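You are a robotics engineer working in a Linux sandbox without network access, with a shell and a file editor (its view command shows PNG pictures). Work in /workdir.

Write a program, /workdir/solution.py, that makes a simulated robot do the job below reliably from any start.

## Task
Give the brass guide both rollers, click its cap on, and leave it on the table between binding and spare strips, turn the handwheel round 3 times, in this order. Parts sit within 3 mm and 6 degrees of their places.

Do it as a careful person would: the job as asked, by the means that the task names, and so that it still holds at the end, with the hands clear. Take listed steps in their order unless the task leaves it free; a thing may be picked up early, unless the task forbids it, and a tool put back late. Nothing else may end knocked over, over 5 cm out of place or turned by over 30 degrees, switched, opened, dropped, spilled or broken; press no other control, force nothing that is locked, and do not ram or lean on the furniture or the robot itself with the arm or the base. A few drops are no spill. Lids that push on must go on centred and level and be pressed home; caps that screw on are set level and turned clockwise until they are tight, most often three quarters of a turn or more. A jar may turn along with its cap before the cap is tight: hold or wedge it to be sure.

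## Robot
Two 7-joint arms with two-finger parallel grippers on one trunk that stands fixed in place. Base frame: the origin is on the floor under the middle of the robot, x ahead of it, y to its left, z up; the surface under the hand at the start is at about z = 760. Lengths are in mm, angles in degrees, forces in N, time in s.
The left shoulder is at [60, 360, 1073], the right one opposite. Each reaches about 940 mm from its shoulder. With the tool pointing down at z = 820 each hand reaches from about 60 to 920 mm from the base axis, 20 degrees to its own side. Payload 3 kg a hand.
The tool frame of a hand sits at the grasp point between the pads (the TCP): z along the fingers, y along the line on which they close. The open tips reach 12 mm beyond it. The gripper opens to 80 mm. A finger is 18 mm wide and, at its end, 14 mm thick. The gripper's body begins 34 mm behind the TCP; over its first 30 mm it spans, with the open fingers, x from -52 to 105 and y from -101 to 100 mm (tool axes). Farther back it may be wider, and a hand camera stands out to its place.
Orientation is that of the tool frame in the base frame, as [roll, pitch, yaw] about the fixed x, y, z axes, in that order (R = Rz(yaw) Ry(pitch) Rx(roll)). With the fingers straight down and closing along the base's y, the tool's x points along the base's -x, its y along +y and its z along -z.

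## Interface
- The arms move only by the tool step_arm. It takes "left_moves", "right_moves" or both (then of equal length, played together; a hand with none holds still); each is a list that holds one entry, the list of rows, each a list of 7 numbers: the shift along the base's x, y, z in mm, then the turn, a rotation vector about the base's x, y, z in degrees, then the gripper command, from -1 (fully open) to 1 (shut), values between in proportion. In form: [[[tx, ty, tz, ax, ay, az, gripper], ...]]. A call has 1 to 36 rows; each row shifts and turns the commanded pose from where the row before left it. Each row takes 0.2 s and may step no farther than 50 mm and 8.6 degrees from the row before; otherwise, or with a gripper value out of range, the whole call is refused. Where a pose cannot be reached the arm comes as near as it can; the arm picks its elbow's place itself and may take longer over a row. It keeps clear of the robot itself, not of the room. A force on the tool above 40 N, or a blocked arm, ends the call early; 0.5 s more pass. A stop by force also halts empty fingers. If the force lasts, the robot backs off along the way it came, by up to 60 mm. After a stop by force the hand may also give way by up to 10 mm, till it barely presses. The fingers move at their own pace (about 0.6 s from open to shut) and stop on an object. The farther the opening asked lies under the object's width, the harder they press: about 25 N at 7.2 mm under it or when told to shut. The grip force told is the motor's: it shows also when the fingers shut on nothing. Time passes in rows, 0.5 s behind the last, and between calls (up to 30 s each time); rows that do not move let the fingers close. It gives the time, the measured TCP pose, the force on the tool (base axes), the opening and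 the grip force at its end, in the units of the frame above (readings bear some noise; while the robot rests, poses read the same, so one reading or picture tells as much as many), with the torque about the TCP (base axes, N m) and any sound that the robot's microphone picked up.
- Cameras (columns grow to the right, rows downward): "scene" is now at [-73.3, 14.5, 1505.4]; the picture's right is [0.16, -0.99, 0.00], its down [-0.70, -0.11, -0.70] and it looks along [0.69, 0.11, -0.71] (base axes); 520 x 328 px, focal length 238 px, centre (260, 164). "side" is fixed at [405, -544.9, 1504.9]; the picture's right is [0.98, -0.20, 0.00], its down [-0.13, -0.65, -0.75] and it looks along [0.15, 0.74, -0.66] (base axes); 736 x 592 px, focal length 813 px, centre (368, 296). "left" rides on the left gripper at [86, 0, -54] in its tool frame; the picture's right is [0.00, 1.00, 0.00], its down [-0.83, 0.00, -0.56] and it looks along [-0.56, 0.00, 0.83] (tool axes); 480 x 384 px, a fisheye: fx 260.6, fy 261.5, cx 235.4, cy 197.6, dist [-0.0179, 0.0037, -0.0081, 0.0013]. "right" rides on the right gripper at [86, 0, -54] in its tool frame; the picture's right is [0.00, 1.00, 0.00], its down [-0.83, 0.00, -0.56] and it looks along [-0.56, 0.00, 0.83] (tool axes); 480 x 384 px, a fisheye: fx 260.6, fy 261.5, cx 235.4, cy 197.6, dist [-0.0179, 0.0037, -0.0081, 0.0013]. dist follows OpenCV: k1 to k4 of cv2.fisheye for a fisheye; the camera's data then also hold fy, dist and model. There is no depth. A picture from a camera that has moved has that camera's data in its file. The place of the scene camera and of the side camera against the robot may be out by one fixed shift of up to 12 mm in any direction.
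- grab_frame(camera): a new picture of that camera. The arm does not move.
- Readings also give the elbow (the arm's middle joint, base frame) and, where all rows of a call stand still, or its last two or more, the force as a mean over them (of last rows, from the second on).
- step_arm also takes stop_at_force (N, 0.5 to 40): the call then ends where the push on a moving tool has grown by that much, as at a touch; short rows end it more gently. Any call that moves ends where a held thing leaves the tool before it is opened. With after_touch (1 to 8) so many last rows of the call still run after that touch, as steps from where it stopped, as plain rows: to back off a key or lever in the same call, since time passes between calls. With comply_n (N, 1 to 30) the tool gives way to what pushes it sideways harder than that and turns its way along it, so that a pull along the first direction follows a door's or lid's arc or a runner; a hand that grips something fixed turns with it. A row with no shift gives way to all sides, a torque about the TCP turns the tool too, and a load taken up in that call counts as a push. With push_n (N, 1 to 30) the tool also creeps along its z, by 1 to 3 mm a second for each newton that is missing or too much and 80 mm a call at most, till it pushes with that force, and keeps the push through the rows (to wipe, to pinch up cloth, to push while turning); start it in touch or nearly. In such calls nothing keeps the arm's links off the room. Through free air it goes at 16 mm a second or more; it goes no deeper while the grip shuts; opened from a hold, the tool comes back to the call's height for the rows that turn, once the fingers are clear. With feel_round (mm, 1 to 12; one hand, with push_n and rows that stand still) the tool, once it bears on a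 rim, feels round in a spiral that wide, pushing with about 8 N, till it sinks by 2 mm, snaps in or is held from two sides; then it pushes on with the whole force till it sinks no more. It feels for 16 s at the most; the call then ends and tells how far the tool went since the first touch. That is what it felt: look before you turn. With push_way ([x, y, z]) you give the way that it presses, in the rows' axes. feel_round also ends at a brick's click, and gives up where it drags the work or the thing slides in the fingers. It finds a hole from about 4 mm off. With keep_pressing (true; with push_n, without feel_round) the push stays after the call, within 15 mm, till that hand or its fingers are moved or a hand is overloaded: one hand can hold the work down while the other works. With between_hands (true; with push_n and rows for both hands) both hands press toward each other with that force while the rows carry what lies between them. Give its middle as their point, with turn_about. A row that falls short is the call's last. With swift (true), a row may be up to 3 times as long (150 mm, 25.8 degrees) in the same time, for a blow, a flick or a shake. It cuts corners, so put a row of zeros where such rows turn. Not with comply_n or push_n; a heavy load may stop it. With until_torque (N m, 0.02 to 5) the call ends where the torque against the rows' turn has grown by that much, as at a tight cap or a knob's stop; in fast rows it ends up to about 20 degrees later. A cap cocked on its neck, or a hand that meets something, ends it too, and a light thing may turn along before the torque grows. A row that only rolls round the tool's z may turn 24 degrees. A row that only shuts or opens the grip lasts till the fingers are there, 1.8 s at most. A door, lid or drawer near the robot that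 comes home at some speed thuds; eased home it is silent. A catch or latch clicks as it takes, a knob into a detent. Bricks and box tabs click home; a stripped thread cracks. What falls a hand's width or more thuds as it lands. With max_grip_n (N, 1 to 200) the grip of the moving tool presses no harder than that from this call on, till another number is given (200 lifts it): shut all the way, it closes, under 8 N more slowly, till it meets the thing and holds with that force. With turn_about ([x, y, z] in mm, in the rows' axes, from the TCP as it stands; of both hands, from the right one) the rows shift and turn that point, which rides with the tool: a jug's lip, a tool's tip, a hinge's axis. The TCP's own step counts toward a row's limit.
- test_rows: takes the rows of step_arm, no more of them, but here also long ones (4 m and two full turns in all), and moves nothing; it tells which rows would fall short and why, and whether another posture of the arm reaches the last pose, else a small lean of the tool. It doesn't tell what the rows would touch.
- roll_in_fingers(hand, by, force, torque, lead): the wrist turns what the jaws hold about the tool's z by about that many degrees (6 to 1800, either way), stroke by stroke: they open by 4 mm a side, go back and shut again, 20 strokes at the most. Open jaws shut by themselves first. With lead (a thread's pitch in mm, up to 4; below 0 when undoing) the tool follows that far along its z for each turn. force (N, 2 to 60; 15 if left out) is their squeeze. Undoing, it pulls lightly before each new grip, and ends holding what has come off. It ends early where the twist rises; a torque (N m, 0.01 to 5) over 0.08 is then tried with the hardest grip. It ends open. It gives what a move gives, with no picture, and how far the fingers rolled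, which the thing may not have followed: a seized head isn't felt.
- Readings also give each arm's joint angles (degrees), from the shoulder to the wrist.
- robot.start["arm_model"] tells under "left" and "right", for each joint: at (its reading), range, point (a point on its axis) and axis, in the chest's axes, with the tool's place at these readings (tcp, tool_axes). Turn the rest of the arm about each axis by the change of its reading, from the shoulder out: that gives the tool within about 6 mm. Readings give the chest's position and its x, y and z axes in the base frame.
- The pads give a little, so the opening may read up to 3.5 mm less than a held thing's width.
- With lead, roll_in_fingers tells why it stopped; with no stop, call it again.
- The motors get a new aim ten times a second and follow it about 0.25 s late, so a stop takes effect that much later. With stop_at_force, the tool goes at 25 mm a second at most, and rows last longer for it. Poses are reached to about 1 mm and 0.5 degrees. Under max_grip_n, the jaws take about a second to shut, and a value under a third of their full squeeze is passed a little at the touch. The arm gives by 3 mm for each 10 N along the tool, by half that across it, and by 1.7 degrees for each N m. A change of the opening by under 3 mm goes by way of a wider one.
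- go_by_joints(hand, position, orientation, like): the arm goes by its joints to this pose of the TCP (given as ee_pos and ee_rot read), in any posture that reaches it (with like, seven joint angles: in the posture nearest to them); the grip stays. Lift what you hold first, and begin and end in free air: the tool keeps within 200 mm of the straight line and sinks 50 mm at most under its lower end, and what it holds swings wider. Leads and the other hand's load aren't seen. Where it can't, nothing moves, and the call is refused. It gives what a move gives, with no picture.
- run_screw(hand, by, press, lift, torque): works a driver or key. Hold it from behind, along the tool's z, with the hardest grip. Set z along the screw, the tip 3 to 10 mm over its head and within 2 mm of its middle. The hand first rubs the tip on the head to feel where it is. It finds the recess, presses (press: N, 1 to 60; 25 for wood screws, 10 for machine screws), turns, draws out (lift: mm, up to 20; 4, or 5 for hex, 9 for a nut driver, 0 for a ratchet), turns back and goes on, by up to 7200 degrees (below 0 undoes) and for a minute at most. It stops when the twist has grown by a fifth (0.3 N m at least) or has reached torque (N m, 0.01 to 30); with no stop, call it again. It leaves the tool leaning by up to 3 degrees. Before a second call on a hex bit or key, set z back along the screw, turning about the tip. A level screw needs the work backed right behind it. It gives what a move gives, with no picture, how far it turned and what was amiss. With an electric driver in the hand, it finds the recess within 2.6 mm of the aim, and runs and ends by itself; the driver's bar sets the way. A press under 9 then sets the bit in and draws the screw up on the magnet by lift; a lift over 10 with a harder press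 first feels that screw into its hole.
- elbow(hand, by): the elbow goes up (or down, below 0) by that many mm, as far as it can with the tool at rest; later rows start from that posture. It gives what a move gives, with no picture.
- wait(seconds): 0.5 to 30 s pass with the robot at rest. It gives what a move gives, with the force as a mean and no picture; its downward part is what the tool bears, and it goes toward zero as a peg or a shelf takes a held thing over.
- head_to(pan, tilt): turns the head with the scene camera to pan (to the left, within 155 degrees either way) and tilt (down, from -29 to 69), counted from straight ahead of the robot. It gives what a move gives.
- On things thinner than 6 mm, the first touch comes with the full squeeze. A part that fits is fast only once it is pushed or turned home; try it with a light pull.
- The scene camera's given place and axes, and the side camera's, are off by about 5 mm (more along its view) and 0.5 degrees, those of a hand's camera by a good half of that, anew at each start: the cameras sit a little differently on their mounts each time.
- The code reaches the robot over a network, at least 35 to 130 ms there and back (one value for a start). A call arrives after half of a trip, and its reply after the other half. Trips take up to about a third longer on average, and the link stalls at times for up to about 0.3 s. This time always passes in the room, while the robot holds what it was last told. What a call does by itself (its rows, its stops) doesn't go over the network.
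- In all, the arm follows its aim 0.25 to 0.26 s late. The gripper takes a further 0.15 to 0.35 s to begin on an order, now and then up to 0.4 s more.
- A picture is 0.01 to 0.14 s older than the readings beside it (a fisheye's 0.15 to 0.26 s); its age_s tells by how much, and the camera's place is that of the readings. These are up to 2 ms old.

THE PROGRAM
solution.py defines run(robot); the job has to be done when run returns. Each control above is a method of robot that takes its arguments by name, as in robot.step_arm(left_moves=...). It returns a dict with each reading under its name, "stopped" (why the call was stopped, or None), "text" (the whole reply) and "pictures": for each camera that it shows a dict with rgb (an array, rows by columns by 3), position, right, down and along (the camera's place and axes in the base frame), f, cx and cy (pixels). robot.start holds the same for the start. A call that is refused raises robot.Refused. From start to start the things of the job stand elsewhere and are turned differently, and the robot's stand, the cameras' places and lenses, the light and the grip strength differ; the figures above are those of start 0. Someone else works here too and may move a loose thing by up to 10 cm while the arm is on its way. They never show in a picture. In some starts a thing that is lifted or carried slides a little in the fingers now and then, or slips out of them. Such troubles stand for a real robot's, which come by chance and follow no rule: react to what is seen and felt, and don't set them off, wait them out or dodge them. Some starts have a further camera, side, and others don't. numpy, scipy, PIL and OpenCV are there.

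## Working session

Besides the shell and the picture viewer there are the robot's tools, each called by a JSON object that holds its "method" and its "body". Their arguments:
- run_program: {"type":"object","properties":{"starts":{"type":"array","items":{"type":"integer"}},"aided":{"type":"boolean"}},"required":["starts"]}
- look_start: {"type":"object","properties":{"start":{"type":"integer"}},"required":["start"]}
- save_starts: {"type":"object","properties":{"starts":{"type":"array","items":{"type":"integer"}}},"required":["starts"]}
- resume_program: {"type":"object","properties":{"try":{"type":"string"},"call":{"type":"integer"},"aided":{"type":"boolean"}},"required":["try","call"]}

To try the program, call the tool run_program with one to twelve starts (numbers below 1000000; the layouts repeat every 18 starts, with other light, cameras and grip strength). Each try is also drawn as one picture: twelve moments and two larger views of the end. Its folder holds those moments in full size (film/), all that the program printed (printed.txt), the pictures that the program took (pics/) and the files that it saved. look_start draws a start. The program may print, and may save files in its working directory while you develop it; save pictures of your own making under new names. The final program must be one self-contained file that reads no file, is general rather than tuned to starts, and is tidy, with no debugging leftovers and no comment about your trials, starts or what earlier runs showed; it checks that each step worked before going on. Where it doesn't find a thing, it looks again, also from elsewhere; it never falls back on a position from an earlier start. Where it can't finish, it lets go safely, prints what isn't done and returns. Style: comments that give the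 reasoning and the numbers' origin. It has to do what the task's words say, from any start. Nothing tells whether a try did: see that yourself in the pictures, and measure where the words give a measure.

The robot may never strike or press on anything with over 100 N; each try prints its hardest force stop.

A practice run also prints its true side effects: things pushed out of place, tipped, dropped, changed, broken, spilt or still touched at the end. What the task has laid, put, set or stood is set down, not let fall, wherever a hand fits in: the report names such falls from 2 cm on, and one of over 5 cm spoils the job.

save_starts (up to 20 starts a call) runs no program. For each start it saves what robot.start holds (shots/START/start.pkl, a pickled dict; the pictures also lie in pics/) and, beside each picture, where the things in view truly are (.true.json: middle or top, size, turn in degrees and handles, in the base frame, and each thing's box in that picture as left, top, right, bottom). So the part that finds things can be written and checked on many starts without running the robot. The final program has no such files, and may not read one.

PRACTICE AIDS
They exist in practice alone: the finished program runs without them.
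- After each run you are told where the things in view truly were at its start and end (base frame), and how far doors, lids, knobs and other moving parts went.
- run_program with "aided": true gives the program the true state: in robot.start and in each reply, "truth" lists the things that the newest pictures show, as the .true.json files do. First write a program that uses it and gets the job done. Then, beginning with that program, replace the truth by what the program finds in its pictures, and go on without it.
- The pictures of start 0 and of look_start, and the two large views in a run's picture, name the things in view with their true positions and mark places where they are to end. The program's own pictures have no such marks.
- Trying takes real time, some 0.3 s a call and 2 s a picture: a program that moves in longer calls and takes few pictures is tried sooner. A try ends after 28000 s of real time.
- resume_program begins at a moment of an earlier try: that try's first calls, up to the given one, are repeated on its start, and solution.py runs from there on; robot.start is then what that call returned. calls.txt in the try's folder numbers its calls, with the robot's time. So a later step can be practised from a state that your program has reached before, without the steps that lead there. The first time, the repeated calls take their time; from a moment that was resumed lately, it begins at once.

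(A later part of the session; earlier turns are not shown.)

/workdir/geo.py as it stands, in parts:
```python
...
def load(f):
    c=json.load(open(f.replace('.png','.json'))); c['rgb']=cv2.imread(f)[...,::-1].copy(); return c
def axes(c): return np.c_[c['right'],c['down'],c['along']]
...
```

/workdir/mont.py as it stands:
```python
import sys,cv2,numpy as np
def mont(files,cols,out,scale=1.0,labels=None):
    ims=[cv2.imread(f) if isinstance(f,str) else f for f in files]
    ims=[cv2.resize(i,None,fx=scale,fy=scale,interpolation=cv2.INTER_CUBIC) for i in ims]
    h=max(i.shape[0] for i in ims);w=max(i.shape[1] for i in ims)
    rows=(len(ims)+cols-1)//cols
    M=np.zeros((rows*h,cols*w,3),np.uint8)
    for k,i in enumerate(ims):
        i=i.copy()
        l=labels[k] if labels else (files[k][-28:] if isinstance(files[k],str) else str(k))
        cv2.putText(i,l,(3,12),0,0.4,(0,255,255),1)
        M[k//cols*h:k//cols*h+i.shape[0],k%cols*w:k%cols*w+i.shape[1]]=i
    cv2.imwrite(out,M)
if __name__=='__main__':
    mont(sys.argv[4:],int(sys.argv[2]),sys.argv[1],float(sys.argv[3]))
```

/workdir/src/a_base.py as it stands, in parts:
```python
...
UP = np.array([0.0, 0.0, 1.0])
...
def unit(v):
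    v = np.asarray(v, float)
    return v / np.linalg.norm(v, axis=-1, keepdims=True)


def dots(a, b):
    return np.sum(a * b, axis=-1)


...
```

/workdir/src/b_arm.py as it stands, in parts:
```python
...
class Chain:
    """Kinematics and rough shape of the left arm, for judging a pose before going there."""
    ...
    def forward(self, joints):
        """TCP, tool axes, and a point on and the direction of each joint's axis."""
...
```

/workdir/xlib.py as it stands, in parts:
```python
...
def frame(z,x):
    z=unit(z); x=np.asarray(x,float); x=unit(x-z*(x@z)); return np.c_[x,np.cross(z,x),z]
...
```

{"method": "resume_program", "body": {"try": "006_start0", "call": 61}}

```text
start 0: the program ran to its end; ended at 201 s after 39 calls; force stops 0; side effects: none; picture: runs/008_start0/film.png
truly, at the start (base frame, mm): table between binding and spare strips top [856.0, 332.0, 760.0], turned -135.0 degrees; brass guide middle [643.0, 113.0, 777.0], turned -159.0 degrees; guide roller middle [549.0, 57.0, 765.0], turned -114.0 degrees; guide roller middle [497.0, 6.0, 765.0], turned -121.0 degrees; guide cap middle [618.0, -73.0, 768.0], turned -143.0 degrees; handwheel middle [698.0, -16.0, 962.0], turned to 0.0 degrees (shut 0.0, open 360.0); bobbin winder latch middle [752.0, 1.0, 1020.0], turned to -35.0 degrees (shut -35.0, open 10.0); speed dial middle [710.0, 53.0, 1037.0], turned to 0.0 degrees (shut -90.0, open 90.0); bobbin winder spindle middle [771.0, 28.0, 1014.0], turned to 0.0 degrees (shut 0.0, open 360.0); counter reset button middle [740.0, 75.0, 1025.0], slid to -0.0 (shut 0.0, open 3.0); red thread cone middle [760.0, -286.0, 890.0], turned -135.0 degrees; stitch length dial middle [713.0, 86.0, 928.0], turned to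 -15.0 degrees (shut -105.0, open 105.0); needle lamp switch middle [836.0, 129.0, 1015.0], turned to -40.0 degrees (shut -40.0, open 40.0); oil can middle [551.0, -254.0, 853.0], turned -35.0 degrees; reverse lever middle [709.0, 87.0, 868.0], turned to -0.0 degrees (shut 0.0, open 25.0); empty bobbin middle [659.0, -122.0, 768.0], turned -135.0 degrees
truly, at the end (base frame, mm): table between binding and spare strips top [856.0, 332.0, 760.0], turned -135.0 degrees; brass guide middle [644.0, 113.0, 777.0], turned -164.0 degrees; guide roller middle [644.0, 113.0, 769.0], turned -119.0 degrees; guide roller middle [644.0, 112.0, 780.0], turned -121.0 degrees; guide cap middle [644.0, 113.0, 795.0], turned 125.0 degrees; handwheel middle [698.0, -16.0, 962.0], turned to 0.0 degrees (shut 0.0, open 360.0); reverse lever middle [709.0, 87.0, 868.0], turned to -0.0 degrees (shut 0.0, open 25.0); stitch length dial middle [713.0, 86.0, 928.0], turned to -15.0 degrees (shut -105.0, open 105.0); white tailor's chalk middle [600.0, 11.0, 763.0], turned -115.0 degrees; binding strip middle [825.0, 133.0, 763.0]; binding strip middle [822.0, 149.0, 763.0]; binding strip middle [840.0, 153.0, 763.0]; binding strip middle [845.0, 152.0, 766.0]; white bobbin middle [684.0, -91.0, 768.0], turned -135.0 degrees; binding strip middle [840.0, 170.0, 762.0]; speed dial middle [710.0, 53.0, 1037.0], turned to 0.0 degrees (shut -90.0, open 90.0)
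truly, parts that move: handwheel turns from 0 (shut) to 360 (open) degrees: 0 at the start, 0 to 0 on the way, 0 at the end; bobbin winder latch turns from -35 (shut) to 10 (open) degrees: -35 at the start, -35 to -35 on the way, -35 at the end; speed dial turns from -90 (shut) to 90 (open) degrees: 0 at the start, 0 to 0 on the way, 0 at the end; bobbin winder spindle turns from 0 (shut) to 360 (open) degrees: 0 at the start, 0 to 0 on the way, 0 at the end; counter reset button slides from 0 (shut) to 3 (open) mm: -0 at the start, -0 to -0 on the way, -0 at the end; stitch length dial turns from -105 (shut) to 105 (open) degrees: -15 at the start, -15 to -15 on the way, -15 at the end; needle lamp switch turns from -40 (shut) to 40 (open) degrees: -40 at the start, -40 to -40 on the way, -40 at the end; reverse lever turns from 0 (shut) to 25 (open) degrees: -0 at the start, -0 to -0 on the way, -0 at the end
Fit(foot=array([643.12086927, 111.74339587, 760.        ]), axis=array([0., 0., 1.]), score=np.float64(1.0))
settled [618.  -73.4 789.6] e [-0.3  0.  -0.4] F [ 0.05  0.03 -0.26] w 32.0 0.0 [] 162.4 [43.8 49.6 -7.1 86.8  7.8 44.  78.6]
touch [617.8 -73.1 772.4] e [0. 0. 0.] F [-0.2  0.4  0.7] w 32.0 0.0 ["stopped in row 14 (left hand): the force on the tool changed by as much as was asked; the commanded pose now lies on the row's line, as far along as the tool got"] 165.8 [43.6 51.5 -6.9 86.2  8.  42.8 78.5]
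up [618.2 -72.6 772.9] e [-0.1  0.8 -0.6] F [-0.19 -0.12  0.24] w 32.0 0.0 [] 167.0 [43.6 51.4 -6.9 86.2  8.  42.8 78.4]
shut [618.2 -72.6 773. ] e [-0.1  0.8 -0.5] F [-0.02  0.09 -0.1 ] w 15.3 25.5 [] 169.3 [43.6 51.4 -6.9 86.3  8.  42.8 78.4]
lift [617.1 -73.1 814.7] e [-1.2  0.3 -0.8] F [-0.02 -0.02 -0.23] w 15.3 25.1 [] 171.5 [44.  46.6 -7.4 88.   7.5 45.8 78.7]
hover [643.6 112.  812.6] e [-0.3  0.2 -0.4] F [ 0.12  0.21 -0.3 ] w 15.3 25.0 [] 184.7 [ 15.8  36.3   7.5 107.6  -7.7  36.7 -16.8]
sink [643.5 112.  800.4] e [0. 0. 0.] F [ 0.9 -1.   0.1] w 15.3 25.1 ["stopped in row 14 (left hand): the force on the tool changed by as much as was asked; the commanded pose now lies on the row's line, as far along as the tool got"] 188.1 [ 15.9  37.7   7.3 107.2  -8.   35.6 -16.7]
left to go 2.199999999999932
feel [644.  111.9 798.9] e [0. 0. 0.] F [-2.28  0.71 10.59] w 15.2 24.8 ['the left tool went since the first touch: [-0.1, 0.2, -1.4]', 'heard: snap', 'stopped in row 2 (left hand): it sank and bears again, or is held from two sides; the commanded pose is now the measured one'] 190.5 [ 15.6  37.9   7.5 107.3  -7.9  35.  -17.2]
left to go 0.6999999999999318
pull [645.4 112.1 813.8] e [ 1.4  0.2 -0.1] F [-0.23 -0.01 -0.65] w 15.2 24.9 [] 192.7 [ 15.4  36.3   7.8 107.5  -7.6  36.5 -17.5]
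down [645.  112.1 798.9] e [0. 0. 0.] F [ 0.   0.  -0.9] w 15.2 25.1 ["stopped in row 17 (left hand): the force on the tool changed by as much as was asked; the commanded pose now lies on the row's line, as far along as the tool got"] 196.7 [ 15.5  38.    7.6 107.2  -7.9  35.1 -17.3]
```

```bash
cd /workdir; python3 - <<'EOF'
import pickle,cv2
from mont import mont
S=pickle.load(open('runs/008_start0/shots.pkl','rb'))
mont([s[3]['rgb'][30:330,90:390,::-1].copy() for s in S],4,'v/a.png',1.0,[s[0] for s in S])
EOF
```

```text
(no output)
```

View /workdir/v/a.png

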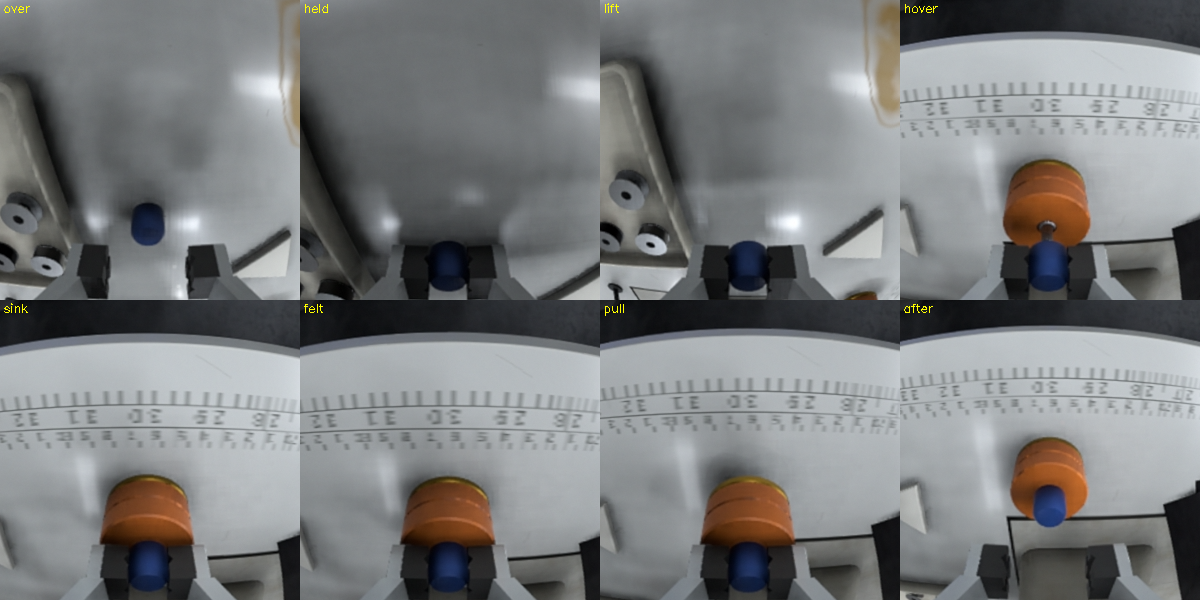

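```bash
cd /workdir; mkdir -p old; cp -r src old/src_v0; cat > t2.py <<'EOF'
exec(open('old/src_v0/a_base.py').read()); exec(open('old/src_v0/b_arm.py').read())
import pickle,time
st=pickle.load(open('shots/0/start.pkl','rb')); C=Chain(st)
P=C.points
print('upper',np.linalg.norm(P[3]-P[0]),'fore',np.linalg.norm(P[4]-P[3]),'j7pt',C.tool.T@(P[6]-C.tcp),'wrist',C.tool.T@(P[4]-C.tcp), 'bend',np.degrees(np.arccos(unit(P[3]-P[4])@C.axes[4])))
def shape(p,rot,S=C.shoulder):
    z=rot[...,2]; hub=p-210*z
    back=unit(S-hub)
    off=unit(back-z*dots(back,z)[...,None])
    for _ in range(8):
        wrist=hub+88*off
        L=np.linalg.norm(S-wrist,axis=-1,keepdims=True); home=(S-wrist)/L
        over=unit(UP-home*home[...,2:])
        b=np.arccos(np.clip((L**2+392.8**2-326.6**2)/(2*L*392.8),-1,1))+np.radians(12.1)
        back=home*np.cos(b)+over*np.sin(b)
        off=unit(off+unit(back-z*dots(back,z)[...,None]))
    side=np.cross(off,z)
    return wrist,back,side,np.degrees(np.arccos(-dots(back,z))),L
for j in ([43.8,49.6,-7.1,86.8,7.8,44.,78.6],[15.8,36.3,7.5,107.6,-7.7,36.7,-16.8],[-16.4,55.6,25.4,92.,-28.7,20.2,-189.1],[34,41,16,88,-84,76,-34],[43,51,8,90,-117,100,98],[27.,-5.8,2.8,136.6,0.,49.,-15.4]):
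    p,rot,pts,ax=C.forward(np.array(j,float))
    w,b,s,j6,L=shape(p,rot)
    print(j,np.round(p),'wrist err',np.round(w-pts[4]),'back',np.round(np.degrees(np.arccos(b@ax[4])),1),'side',np.round(s@ax[5],3),'j6',round(j6,1),L.round())
EOF
python3 t2.py
```

```text
upper 326.5470716451151 fore 392.8186477243665 j7pt [   0.    0. -100.] wrist [  86.50157   15.69135 -207.     ] bend 12.127005622455146
[43.8, 49.6, -7.1, 86.8, 7.8, 44.0, 78.6] [618. -74. 790.] wrist err [4. 5. 3.] back 3.0 side -0.997 j6 43.9 [623.]
[15.8, 36.3, 7.5, 107.6, -7.7, 36.7, -16.8] [643. 112. 812.] wrist err [-3. -7.  3.] back 2.9 side -0.997 j6 36.7 [549.]
[-16.4, 55.6, 25.4, 92.0, -28.7, 20.2, -189.1] [790. 260. 776.] wrist err [ -6. -49.  10.] back 11.1 side -0.836 j6 19.2 [604.]
[34, 41, 16, 88, -84, 76, -34] [671. -44. 963.] wrist err [-3. -1.  0.] back 6.4 side -1.0 j6 69.6 [619.]
[43, 51, 8, 90, -117, 100, 98] [674. -47. 967.] wrist err [-2. -3.  0.] back 3.9 side -1.0 j6 96.4 [614.]
[27.0, -5.8, 2.8, 136.6, 0.0, 49.0, -15.4] [ 480.  120. 1000.] wrist err [0. 0. 3.] back 0.5 side -1.0 j6 49.5 [418.]
```

```bash
cd /workdir; cat > src/a_base.py <<'EOF'
"""Assemble the roller guide, stand it between binding and spare strips, turn the handwheel.

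The left hand does all the work and its camera all the measuring; the right hand keeps out of
the way. Lengths are in mm, angles in degrees, forces in N.

The bench frame (u, w, h) lies on the table top under the middle of the handwheel: u runs along
the machine toward the needle, w toward the back of the table, h up.

A stance is a pose of the hand that closes level, as (x, y, z, yaw, lean): see attitude().
"""
import heapq
import itertools
from collections import namedtuple

import cv2
import numpy as np
from scipy.ndimage import gaussian_filter1d, map_coordinates
from scipy.optimize import least_squares
from scipy.spatial.transform import Rotation

UP = np.array([0.0, 0.0, 1.0])

# The robot, from its description.
TABLE_Z = 760.0
SHOULDER = np.array([60.0, 360.0, 1073.0])
FULL_OPENING = 80.0
TIP_REACH = 12.0
FINGER_HALF_WIDTH = 9.0
ROWS_PER_CALL = 36


class Trouble(Exception):
    """A step that cannot be done or did not hold."""


def unit(v):
    v = np.asarray(v, float)
    return v / np.linalg.norm(v, axis=-1, keepdims=True)


def dots(a, b):
    return np.sum(a * b, axis=-1)


def across(v, axis):
    """The direction of the part of v that is square to an axis."""
    return unit(v - axis * dots(v, axis)[..., None] + 1e-9)


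def turn(vector):
    return Rotation.from_rotvec(vector, degrees=True).as_matrix()


def turn_between(start, end):
    return Rotation.from_matrix(end @ start.T).as_rotvec(degrees=True)


def heading(angle):
    angle = np.radians(angle)
    return np.stack([np.cos(angle), np.sin(angle), 0 * angle], axis=-1)


def bearing(v):
    return np.degrees(np.arctan2(v[1], v[0]))


def wrapped(angle):
    return (angle + 180) % 360 - 180


def apart(a, b):
    """Distance seen from above."""
    return np.hypot(a[0] - b[0], a[1] - b[1])


def at_height(p, h):
    """The point over or under p that is h above the table."""
    return np.array([p[0], p[1], TABLE_Z + h], float)


def attitude(yaw, lean):
    """Tool axes with the fingers down, closing level, and the camera toward the bearing yaw.

    A positive lean tips the wrist away from the camera's side, which raises the camera.
    """
    out, lean = heading(yaw), np.radians(lean)[..., None]
    x, z = np.cos(lean) * out + np.sin(lean) * UP, np.sin(lean) * out - np.cos(lean) * UP
    return np.stack([x, np.cross(z, x), z], axis=-1)


def tips_below_tcp(lean):
    lean = np.radians(lean)
    return TIP_REACH * np.cos(lean) + FINGER_HALF_WIDTH * abs(np.sin(lean))


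EOF
cat > src/b_arm.py <<'EOF'
# ------------------------------------------------------------------------------------- the arm

# Balls (x, y, z, radius) in tool axes round the gripper's body, the last two links and the camera
# with its stalk. They are sized from pictures of the arm and then made 8 mm larger, for the
# errors of servo and bench frame.
HAND_BALLS = np.array([(0, y, z, 35) for y in (-76, -40, 0, 40, 76) for z in (-60, -85)]
                      + [(0, 0, -115, 52), (0, 0, -150, 54), (0, 50, -125, 44), (0, -50, -125, 44),
                         (0, 0, -200, 58), (0, 0, -243, 58), (92, 0, -64, 32), (50, 0, -85, 24)], float)
# The forearm passes the wrist on one side: (sideways, toward the elbow, radius). These have
# 15 mm to spare, since the arm picks its elbow's place itself.
FOREARM_BALLS = np.array([(0, 0, 71), (80, 0, 67), (85, 70, 60), (60, 140, 63), (30, 200, 73),
                          (0, 280, 75)], float)
# Links, from arm_model: the forearm's axis is 12.1 degrees off the line from wrist to elbow.
UPPER_ARM, FOREARM, FOREARM_BEND, WRIST_OFFSET, HAND_LENGTH = 326.5, 392.8, 12.1, 88.0, 207.0


def arm_shape(p, rot, opening):
    """Balls round the left arm for many poses at once, elbow up, and which poses it reaches.

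    The six balls of the fingers come first.
    """
    x, z = rot[..., 0], rot[..., 2]
    hub = p - HAND_LENGTH * z
    offset = across(SHOULDER - hub, z)
    # The wrist's offset points along the forearm, which in turn depends on the wrist's place.
    for _ in range(8):
        wrist = hub + WRIST_OFFSET * offset
        span = np.linalg.norm(SHOULDER - wrist, axis=-1, keepdims=True)
        home = (SHOULDER - wrist) / span
        cosine = (span ** 2 + FOREARM ** 2 - UPPER_ARM ** 2) / (2 * span * FOREARM)
        rise = np.arccos(np.clip(cosine, -1, 1)) + np.radians(FOREARM_BEND)
        back = home * np.cos(rise) + across(UP, home) * np.sin(rise)
        offset = unit(offset + across(back, z))
    side = np.cross(offset, z)
    joint_5 = np.degrees(np.arccos(np.clip(dots(across(z, back), across(-UP, back)), -1, 1)))
    joint_6 = np.degrees(np.arccos(-dots(back, z)))
    joint_7 = np.degrees(np.arctan2(dots(x, side), dots(x, offset)))
    # The joints keep 15 to 30 degrees off their limits, and the elbow 20 degrees off straight;
    # the wrist would flip over where joint 6 passes zero.
    reached = ((span[:, 0] < 708) & (joint_5 < 135) & (joint_6 > 14) & (joint_6 < 160)
               & ((joint_7 < 104) | (joint_7 > 166)))
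    fingers = [(0, s * (opening / 2 + 7), z, r) for s in (-1, 1) for z, r in ((3, 12), (-12, 14), (-27, 17))]
    in_tool = np.r_[fingers, HAND_BALLS]
    forearm = wrist[:, None] + FOREARM_BALLS[:, :1] * side[:, None] + FOREARM_BALLS[:, 1:2] * back[:, None]
    centres = np.concatenate([p[:, None] + in_tool[:, :3] @ rot.transpose(0, 2, 1), forearm], axis=1)
    return centres, np.r_[in_tool[:, 3], FOREARM_BALLS[:, 2]], reached


def stance_at(p, yaw, lean):
    """A stance with its yaw counted so that straight ways between stances suit joint 7's range."""
    middle = bearing(p - SHOULDER) + 135
    return np.r_[p, middle + wrapped(yaw - middle), lean]


def stances_between(start, end, step):
    """Stances on the straight way, at most step mm and 6 degrees apart, without the first."""
    way = end - start
    n = int(np.ceil(max(1, np.linalg.norm(way[:3]) / step, np.linalg.norm(way[3:]) / 6)))
    return start + way * np.arange(1, n + 1)[:, None] / n


def poses_of(stances):
    return stances[:, :3], attitude(stances[:, 3], stances[:, 4])


class Hand:
    """The left hand: absolute moves on top of step_arm's relative rows."""

    def __init__(self, robot):
        self.robot = robot
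        self.grip = -1.0
        self.heard = ""
        self.take(robot.start)
        self.aim = self.position, self.rotation

    def take(self, reply):
        self.reply = reply
        self.position = np.array(reply["left_ee_pos"], float)
        self.rotation = Rotation.from_euler("xyz", reply["left_ee_rot"], degrees=True).as_matrix()
        self.width = reply["left_width"]
        self.force = np.array(reply.get("left_mean force", reply["left_force"]), float)
        self.heard += " ".join(line for line in reply["text"].splitlines() if line.startswith("heard"))

    @property
    def stance(self):
        p, (x, y, z) = self.aim[0], self.aim[1].T
        return stance_at(p, bearing(y) + 90, np.degrees(np.arctan2(x[2], -z[2])))

    def follow(self, poses, rest=0, **options):
        """Go through poses, one a row, then stand for some rows. Tells why it stopped, if it did."""
        poses = list(poses)
        poses += [poses[-1] if poses else self.aim] * rest
        for first in range(0, len(poses), ROWS_PER_CALL):
            rows = []
            for p, rot in poses[first:first + ROWS_PER_CALL]:
                row = [*(p - self.aim[0]), *turn_between(self.aim[1], rot), self.grip]
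                rows.append([round(float(v), 5) for v in row])
                self.aim = p, rot
            self.take(self.robot.step_arm(left_moves=[rows], **options))
            # The servo errs by 5 mm and 1 degree at most; more means that rows fell short.
            short = (np.linalg.norm(self.position - self.aim[0]) > 9
                     or np.linalg.norm(turn_between(self.rotation, self.aim[1])) > 3)
            if self.reply["stopped"] or short or "push_n" in options:
                self.aim = self.position, self.rotation
            if self.reply["stopped"] or short:
                return self.reply["stopped"] or "the arm fell short"
        return None

    def must_follow(self, poses, rest=0, **options):
        stopped = self.follow(poses, rest, **options)
        if stopped:
            raise Trouble(stopped)

    def way_to(self, stance, step):
        return zip(*poses_of(stances_between(self.stance, stance, step)))

    def go(self, stance, step=25.0, rest=0):
        self.must_follow(self.way_to(stance, step), rest)

    def rise(self, by, rest=0):
        self.go(self.stance + [0, 0, by, 0, 0], 8.0, rest)

    def sink(self, stance, step=1.5):
        """Go on to a stance; True if something was touched first. 3 N is six times the noise."""
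        return bool(self.follow(self.way_to(stance, step), stop_at_force=3.0))

    def settle(self, stance):
        """Bring the measured pose to within 0.4 mm of a stance, in free air.

        Joint friction leaves the tool up to 3 mm from its aim and swallows small corrections, so
        each one is made with a dying wobble, which frees the joints and leaves them mid-way.
        """
        p, rot = stance[:3], attitude(*stance[3:])
        wobble = [(p + 2.0 * (1 - k / 10) * (heading(120 * k) + 0.6 * (-1) ** k * UP), rot)
                  for k in range(11)]
        for _ in range(4):
            self.must_follow(list(self.way_to(stance, 8.0))[:-1] + wobble, rest=3)
            miss = p - self.position
            if np.hypot(*miss[:2]) < 0.4:
                return
            # Half of what is left is chance, so only the other half is taken off the aim.
            self.aim = (p - 0.5 * miss, turn(0.5 * turn_between(rot, self.rotation)) @ rot)

    def open_to(self, width):
        self.grip = 1 - 2 * min(width, FULL_OPENING) / FULL_OPENING
        self.follow([], rest=1, max_grip_n=200)
        self.follow([], rest=2)

    def shut(self, force):
        self.grip = 1.0
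        self.follow([], rest=1, max_grip_n=force)
        self.follow([], rest=3)


EOF
cat > src/e_bench.py <<'EOF'
# ------------------------------------------------------------------------------------ the bench

# The table's front edge and near end and the handwheel's axle in the bench frame, and the fixed
# things as boxes (u from, to, w from, to, h from, to, rounding), all measured in pictures.
FRONT_EDGE, NEAR_END, AXLE_HEIGHT = -210.0, -351.0, 202.0
WHEEL_BOX = (-14, 35, -42, 42, 160, 244, 0)
FIXED_BOXES = [
    (35, 150, -52, 52, 0, 308, 0),          # column with the control box on it
    (150, 440, -50, 50, 140, 330, 0),       # arm with the thread guides on it
    (355, 440, -50, 50, 0, 270, 0),         # head, needle and foot
    (360, 385, -75, -40, 135, 165, 0),      # tension knob
    (40, 130, -88, -50, 98, 120, 0),        # reverse lever
    (60, 112, -72, -50, 143, 193, 0),       # stitch length dial
    (15, 35, 20, 100, 0, 260, 0),           # cable
    (-330, -90, 190, 330, 0, 700, 0)]       # thread stand


class Bench:
    """The bench frame, what stands on the table, and ways for the hand that keep clear of it."""

    def __init__(self, origin, yaw):
        self.origin, self.yaw = origin, yaw
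        self.axes = np.column_stack([heading(yaw), heading(yaw - 90), UP])

    def point(self, u, w, h=0.0):
        return self.origin + np.stack(np.broadcast_arrays(u, w, h), axis=-1) @ self.axes.T

    def local(self, p):
        return (p - self.origin) @ self.axes

    def post(self, p, radius, top, bottom=0.0):
        """The box of an upright round thing."""
        u, w, _ = self.local(p)
        return u, u, w, w, bottom, top, radius

    def room(self, p, rot, opening, boxes, load=0.0):
        """For each pose, how far the arm's balls stay from the boxes and the table; -1000 if out
        of reach. load is the radius of a held part, which ends level with the fingertips.
        """
        centres, radii, reached = arm_shape(p, rot, opening)
        over_table = (centres[:, 6:, 2] - TABLE_Z - radii[6:]).min(axis=1)
        if load:
            ring = (load - 6) * heading(np.arange(0, 360, 45)) - 5 * UP
            centres, radii = np.concatenate([centres, p[:, None] + ring], axis=1), np.r_[radii, [10] * 8]
        q, boxes = self.local(centres)[:, :, None], np.array(boxes, float)
        out = np.maximum(np.maximum(boxes[:, 0:6:2] - q, q - boxes[:, 1:6:2]), 0)
        level = np.maximum(np.hypot(out[..., 0], out[..., 1]) - boxes[:, 6], 0)
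        gap = (np.hypot(level, out[..., 2]).min(axis=2) - radii).min(axis=1)
        return np.where(reached, np.minimum(gap, over_table), -1000.0)

    def route(self, start, goal, via, room):
        """The shortest chain of clear straight legs over some of the stances via, or None.

        This is A* that checks a leg only when its turn comes; a degree counts as a mm.
        """
        nodes = np.r_[[start, goal], via[room(via) > 2]]
        # A hand that is too near something already may leave, if it gets no nearer.
        least = [min(0.0, r - 1) for r in room(nodes[:2])] + [0.0] * (len(nodes) - 2)
        lengths = np.linalg.norm(nodes[:, None] - nodes, axis=-1) + 30
        queue, came_from, checks = [(0.0, 0.0, 0, 0)], {}, 0
        while queue and checks < 4000:
            _, gone, node, last = heapq.heappop(queue)
            if node in came_from:
                continue
            checks += 1
            if node and room(stances_between(nodes[last], nodes[node], 10)).min() < min(least[last], least[node]):
                continue
            came_from[node] = last
            if node == 1:
                chain = [1]
                while came_from[chain[0]]:
                    chain.insert(0, came_from[chain[0]])
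                return nodes[chain]
            for other, length in enumerate(gone + lengths[node]):
                if other not in came_from:
                    heapq.heappush(queue, (length + (other != 1) * lengths[other, 1], length, other, node))
        return None


EOF
cat > t3.py <<'EOF'
import glob,json,time
for f in sorted(glob.glob('src/*.py')): exec(open(f).read())
def truth(n):
    T={}
    for f in glob.glob(f'shots/{n}/pics/*.true.json'):
        for t in json.load(open(f))['things']:
            T.setdefault(t['name'],[])
            if t not in T[t['name']]: T[t['name']].append(t)
    return T
if __name__=='__main__':
  for j in ([43.8,49.6,-7.1,86.8,7.8,44.,78.6],):
    pass
  s=stance_at(np.array([618,-73,790.]),225,0)
  print(arm_shape(*poses_of(s[None]),32)[2], arm_shape(*poses_of(s[None]+[0,0,0,35,0]),32)[2])
  for n in range(18):
    T=truth(n); B=Bench(at_height(T['handwheel'][0]['pivot'],0),45.)
    can=[B.post(B.point(-265,97),42,110),(-267,-267,-36,97,110,190,6)]
    G=np.array(T['brass guide'][0]['centre']); parts=[np.array(t['centre']) for t in T['guide roller']+T['guide cap']]
    boxes=FIXED_BOXES+[WHEEL_BOX]+can
    line=f'{n:2d}'
    for name,P,hs,op in [('G',G,(4,45),54)]+[('R' if k<2 else 'C',p,(1,45),54 if k<2 else 32) for k,p in enumerate(parts)]+[('T',B.point(355,-145),(30,70),32)]:
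        u,w,_=B.local(P); line+=f' |{name}({u:4.0f},{w:4.0f})'
        for lean in (0,-12,-25,15,30):
            yaws=np.arange(0,360,15.)
            r=np.min([B.room(*poses_of(np.array([stance_at(at_height(P,h+tips_below_tcp(lean)),y,lean) for y in yaws])),op,boxes) for h in hs],axis=0)
            line+=f' {max(-9,min(r.max(),99)):2.0f}'
    print(line)
EOF
python3 t3.py
```

```text
[ True] [False]
 0 |G(  54,-131) -8 15  6 -9 -7 |R( -52,-158) 38 26  3 38 33 |R(-124,-158) 38 26  3 38 33 |C( -52,-158) 38 26  3 38 33 |C(-124,-158) 38 26  3 38 33 |C( -52,-158) 38 26  3 38 33 |C(-124,-158) 38 26  3 38 33 |C( -52,-158) 38 26  3 38 33 |C(-124,-158) 38 26  3 38 33 |C( -95, -17) 23 26  3 10 15 |C( -95, -17) 23 26  3 10 15 |C( -95, -17) 23 26  3 10 15 |C( -95, -17) 23 26  3 10 15 |T( 355,-145) 18 42 32  9  9
 1 |G(  49,-128) -9 13  6 -9 -4 |R( -29,-152) 38 26  3 19 33 |R(-126,-153) 38 26  3 38 33 |C( -29,-152) 38 26  3 19 33 |C(-126,-153) 38 26  3 38 33 |C( -29,-152) 38 26  3 19 33 |C(-126,-153) 38 26  3 38 33 |C( -29,-152) 38 26  3 19 33 |C(-126,-153) 38 26  3 38 33 |C(-160,-102) 38 26  3 38 33 |C(-160,-102) 38 26  3 38 33 |C(-160,-102) 38 26  3 38 33 |C(-160,-102) 38 26  3 38 33 |T( 355,-145) -9 42 32  2  9
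 2 |G( 100,-141)  3 26  6 -9 -2 |R( -57,-156) 38 26  3 38 33 |R(-162,-159) 38 26  3 38 33 |C( -57,-156) 38 26  3 38 33 |C(-162,-159) 38 26  3 38 33 |C( -57,-156) 38 26  3 38 33 |C(-162,-159) 38 26  3 38 33 |C( -57,-156) 38 26  3 38 33 |C(-162,-159) 38 26  3 38 33 |C(-144, -87) 38 26  3 30 32 |C(-144, -87) 38 26  3 30 32 |C(-144, -87) 38 26  3 30 32 |C(-144, -87) 38 26  3 30 32 |T( 355,-145) 18 42 32  9  9
 3 |G(  23,-156) 19 27  6 15 24 |R( -81,-156) 38 26  3 38 33 |R(-151,-151) 38 26  3 38 33 |C( -81,-156) 38 26  3 38 33 |C(-151,-151) 38 26  3 38 33 |C( -81,-156) 38 26  3 38 33 |C(-151,-151) 38 26  3 38 33 |C( -81,-156) 38 26  3 38 33 |C(-151,-151) 38 26  3 38 33 |C( -80, -26)  8 26  3  2  0 |C( -80, -26)  8 26  3  2  0 |C( -80, -26)  8 26  3  2  0 |C( -80, -26)  8 26  3  2  0 |T( 355,-145) 18 42 32  9 21
 4 |G(  36,-148)  9 17  6  4 15 |R( -69,-152) 38 26  3 38 33 |R(-161,-143) 38 26  3 38 33 |C( -69,-152) 38 26  3 38 33 |C(-161,-143) 38 26  3 38 33 |C( -69,-152) 38 26  3 38 33 |C(-161,-143) 38 26  3 38 33 |C( -69,-152) 38 26  3 38 33 |C(-161,-143) 38 26  3 38 33 |C(-144, -52) 38 26  3 28 16 |C(-144, -52) 38 26  3 28 16 |C(-144, -52) 38 26  3 28 16 |C(-144, -52) 38 26  3 28 16 |T( 355,-145) 18 42 32  9 21
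 5 |G(  -3,-165) 37 29  6 27 33 |R( -69,-162) 38 26  3 38 33 |R(-122, -43) 38 26  3 27 17 |C( -69,-162) 38 26  3 38 33 |C(-122, -43) 38 26  3 27 17 |C( -69,-162) 38 26  3 38 33 |C(-122, -43) 38 26  3 27 17 |C( -69,-162) 38 26  3 38 33 |C(-122, -43) 38 26  3 27 17 |C( -38, -17) -9 -4  3 -9 -9 |C( -38, -17) -9 -4  3 -9 -9 |C( -38, -17) -9 -4  3 -9 -9 |C( -38, -17) -9 -4  3 -9 -9 |T( 355,-145) 18 42 32  9 21
 6 |G( -10,-156) 33 29  6 17 25 |R( -80,-149) 38 26  3 38 33 |R(-153,-143) 38 26  3 38 33 |C( -80,-149) 38 26  3 38 33 |C(-153,-143) 38 26  3 38 33 |C( -80,-149) 38 26  3 38 33 |C(-153,-143) 38 26  3 38 33 |C( -80,-149) 38 26  3 38 33 |C(-153,-143) 38 26  3 38 33 |C(-135, -11)  7 23  3 20  4 |C(-135, -11)  7 23  3 20  4 |C(-135, -11)  7 23  3 20  4 |C(-135, -11)  7 23  3 20  4 |T( 355,-145) -9 42 32  2  9
 7 |G( 100,-151) 12 29  6 -9  2 |R( -43,-159) 38 26  3 33 33 |R(-163,-152) 38 26  3 38 33 |C( -43,-159) 38 26  3 33 33 |C(-163,-152) 38 26  3 38 33 |C( -43,-159) 38 26  3 33 33 |C(-163,-152) 38 26  3 38 33 |C( -43,-159) 38 26  3 33 33 |C(-163,-152) 38 26  3 38 33 |C( -91,-147) 38 26  3 38 33 |C( -91,-147) 38 26  3 38 33 |C( -91,-147) 38 26  3 38 33 |C( -91,-147) 38 26  3 38 33 |T( 355,-145) -9 42 32  2  9
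 8 |G(  81,-146)  7 29  6 -9 -8 |R( -76,-167) 38 26  3 38 33 |R(-138,-156) 38 26  3 38 33 |C( -76,-167) 38 26  3 38 33 |C(-138,-156) 38 26  3 38 33 |C( -76,-167) 38 26  3 38 33 |C(-138,-156) 38 26  3 38 33 |C( -76,-167) 38 26  3 38 33 |C(-138,-156) 38 26  3 38 33 |C(-142, -33) 22 26  3 21 13 |C(-142, -33) 22 26  3 21 13 |C(-142, -33) 22 26  3 21 13 |C(-142, -33) 22 26  3 21 13 |T( 355,-145) 18 42 32  9  9
 9 |G(  78,-135) -4 20  6 -9 -9 |R( -74,-155) 38 26  3 38 33 |R(-139,-148) 38 26  3 38 33 |C( -74,-155) 38 26  3 38 33 |C(-139,-148) 38 26  3 38 33 |C( -74,-155) 38 26  3 38 33 |C(-139,-148) 38 26  3 38 33 |C( -74,-155) 38 26  3 38 33 |C(-139,-148) 38 26  3 38 33 |C(-128, -77) 38 26  3 33 17 |C(-128, -77) 38 26  3 33 17 |C(-128, -77) 38 26  3 33 17 |C(-128, -77) 38 26  3 33 17 |T( 355,-145) -9 -9 32 -9  9
10 |G( -14,-148) 30 21  6 10 30 |R( -87,-161) 38 26  3 38 33 |R(-153,-156) 38 26  3 38 33 |C( -87,-161) 38 26  3 38 33 |C(-153,-156) 38 26  3 38 33 |C( -87,-161) 38 26  3 38 33 |C(-153,-156) 38 26  3 38 33 |C( -87,-161) 38 26  3 38 33 |C(-153,-156) 38 26  3 38 33 |C(-134, -86) 38 26  3 35 25 |C(-134, -86) 38 26  3 35 25 |C(-134, -86) 38 26  3 35 25 |C(-134, -86) 38 26  3 35 25 |T( 355,-145) 18 42 32  9 21
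11 |G(  93,-129) -9 14  6 -9 -9 |R(-128, -36) 28 26  3 29 10 |R(-166,-122) 38 26  3 38 33 |C(-128, -36) 28 26  3 29 10 |C(-166,-122) 38 26  3 38 33 |C(-128, -36) 28 26  3 29 10 |C(-166,-122) 38 26  3 38 33 |C(-128, -36) 28 26  3 29 10 |C(-166,-122) 38 26  3 38 33 |C(-107,-144) 38 26  3 38 33 |C(-107,-144) 38 26  3 38 33 |C(-107,-144) 38 26  3 38 33 |C(-107,-144) 38 26  3 38 33 |T( 355,-145) 18 42 32  9  9
12 |G(  93,-155) 16 29  6 -9  1 |R( -84,-166) 38 26  3 38 33 |R(-164,-139) 38 26  3 38 33 |C( -84,-166) 38 26  3 38 33 |C(-164,-139) 38 26  3 38 33 |C( -84,-166) 38 26  3 38 33 |C(-164,-139) 38 26  3 38 33 |C( -84,-166) 38 26  3 38 33 |C(-164,-139) 38 26  3 38 33 |C(-104, -49) 32 26  3 24 24 |C(-104, -49) 32 26  3 24 24 |C(-104, -49) 32 26  3 24 24 |C(-104, -49) 32 26  3 24 24 |T( 355,-145) 18 42 32  9 21
13 |G( 101,-134) -5 18  6 -9 -9 |R( -50,-159) 38 26  3 38 33 |R(-119,-153) 38 26  3 38 33 |C( -50,-159) 38 26  3 38 33 |C(-119,-153) 38 26  3 38 33 |C( -50,-159) 38 26  3 38 33 |C(-119,-153) 38 26  3 38 33 |C( -50,-159) 38 26  3 38 33 |C(-119,-153) 38 26  3 38 33 |C(-125, -80) 38 26  3 38 20 |C(-125, -80) 38 26  3 38 20 |C(-125, -80) 38 26  3 38 20 |C(-125, -80) 38 26  3 38 20 |T( 355,-145) 18 42 32  9 21
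14 |G(  28,-148) 10  6  6  8 15 |R( -59,-165) 38 26  3 38 33 |R(-161,-148) 38 26  3 38 33 |C( -59,-165) 38 26  3 38 33 |C(-161,-148) 38 26  3 38 33 |C( -59,-165) 38 26  3 38 33 |C(-161,-148) 38 26  3 38 33 |C( -59,-165) 38 26  3 38 33 |C(-161,-148) 38 26  3 38 33 |C( -47, -25) -9  5  3 -9 -9 |C( -47, -25) -9  5  3 -9 -9 |C( -47, -25) -9  5  3 -9 -9 |C( -47, -25) -9  5  3 -9 -9 |T( 355,-145) 18 42 32  9 21
15 |G(  82,-148)  9 29  6 -9 -5 |R( -35,-158) 38 26  3 27 33 |R(-144,-149) 38 26  3 38 33 |C( -35,-158) 38 26  3 27 33 |C(-144,-149) 38 26  3 38 33 |C( -35,-158) 38 26  3 27 33 |C(-144,-149) 38 26  3 38 33 |C( -35,-158) 38 26  3 27 33 |C(-144,-149) 38 26  3 38 33 |C(-135, -22)  6 23  3 22 10 |C(-135, -22)  6 23  3 22 10 |C(-135, -22)  6 23  3 22 10 |C(-135, -22)  6 23  3 22 10 |T( 355,-145) 18 42 32  9  9
16 |G( -25,-162) 41 29  6 23 36 |R( -92,-157) 38 26  3 38 33 |R(-166,-162) 38 26  3 38 33 |C( -92,-157) 38 26  3 38 33 |C(-166,-162) 38 26  3 38 33 |C( -92,-157) 38 26  3 38 33 |C(-166,-162) 38 26  3 38 33 |C( -92,-157) 38 26  3 38 33 |C(-166,-162) 38 26  3 38 33 |C( -71, -22) -1 26  3 -6 -8 |C( -71, -22) -1 26  3 -6 -8 |C( -71, -22) -1 26  3 -6 -8 |C( -71, -22) -1 26  3 -6 -8 |T( 355,-145) -9 42 32  2  9
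17 |G(  69,-145)  6 17  6 -9 -8 |R( -41,-150) 38 23  3 26 33 |R(-127,-165) 38 26  3 38 33 |C( -41,-150) 38 23  3 26 33 |C(-127,-165) 38 26  3 38 33 |C( -41,-150) 38 23  3 26 33 |C(-127,-165) 38 26  3 38 33 |C( -41,-150) 38 23  3 26 33 |C(-127,-165) 38 26  3 38 33 |C(-152, -93) 38 26  3 33 33 |C(-152, -93) 38 26  3 33 33 |C(-152, -93) 38 26  3 33 33 |C(-152, -93) 38 26  3 33 33 |T( 355,-145) 18 42 32  9 21
```

```bash
cd /workdir; cat > e7.py <<'EOF'
import pickle
def run(robot):
    H=Hand(robot); shots=[]
    def snap(tag):
        r=robot.grab_frame(camera='left'); shots.append((tag,H.position,H.rotation,r['pictures']['left'],r.get('truth'))); pickle.dump(shots,open('shots.pkl','wb'))
    tr=robot.start['truth']; tr=tr['things'] if isinstance(tr,dict) else tr
    piv=[t for t in tr if t['name']=='handwheel'][0]['pivot']
    B=Bench(at_height(piv,0),45.)
    d=np.array([330,-400,1200.])-robot.start['right_ee_pos']; n=12
    robot.step_arm(right_moves=[[[*(d/n).tolist(),0,0,0,-1]]*n])
    boxes=FIXED_BOXES+[WHEEL_BOX,B.post(B.point(-265,97),42,110),(-267,-267,-36,97,110,190,6),(-200,440,-200,100,0,40,0)]
    room=lambda s:B.room(*poses_of(s),H.width,boxes)
    def travel(p,yaw,lean):
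        goal=stance_at(p,yaw,lean); s=H.stance
        via=np.array([stance_at(B.point(u,w,h),y,l) for u in (-130,-20,150,330) for w in (-150,-260) for h in (80,250,400) for y in (45,90,135,180) for l in {0,lean,round(s[4])}])
        r=B.route(s,goal,via,room)
        print(np.round(B.local(p)),yaw,lean,'room',room(goal[None]).round(),'legs',None if r is None else len(r),end=' ')
        for x in r: H.go(x,rest=1)
        H.follow([],rest=2); print(H.reply['left_joint angles'])
    H.go(stance_at(np.array([580,-10,1180.]),135,15),35,rest=3); snap('A')
    H.shut(25); snap('A2')
    for u in (-120,60): travel(B.point(u,-200,170),135,-12); snap(f'C{u}')
    travel(B.point(330,-190,120),165,-12); snap('gap')
    H.open_to(80)
    travel(B.point(-75,-10,230),45,40); snap('W1')
    travel(B.point(-110,-10,160),45,75); snap('W2')
    travel(B.point(-5,0,202+55),45,65); snap('W3')
EOF
cat src/*.py e7.py > solution.py
```

```text
(no output)
```

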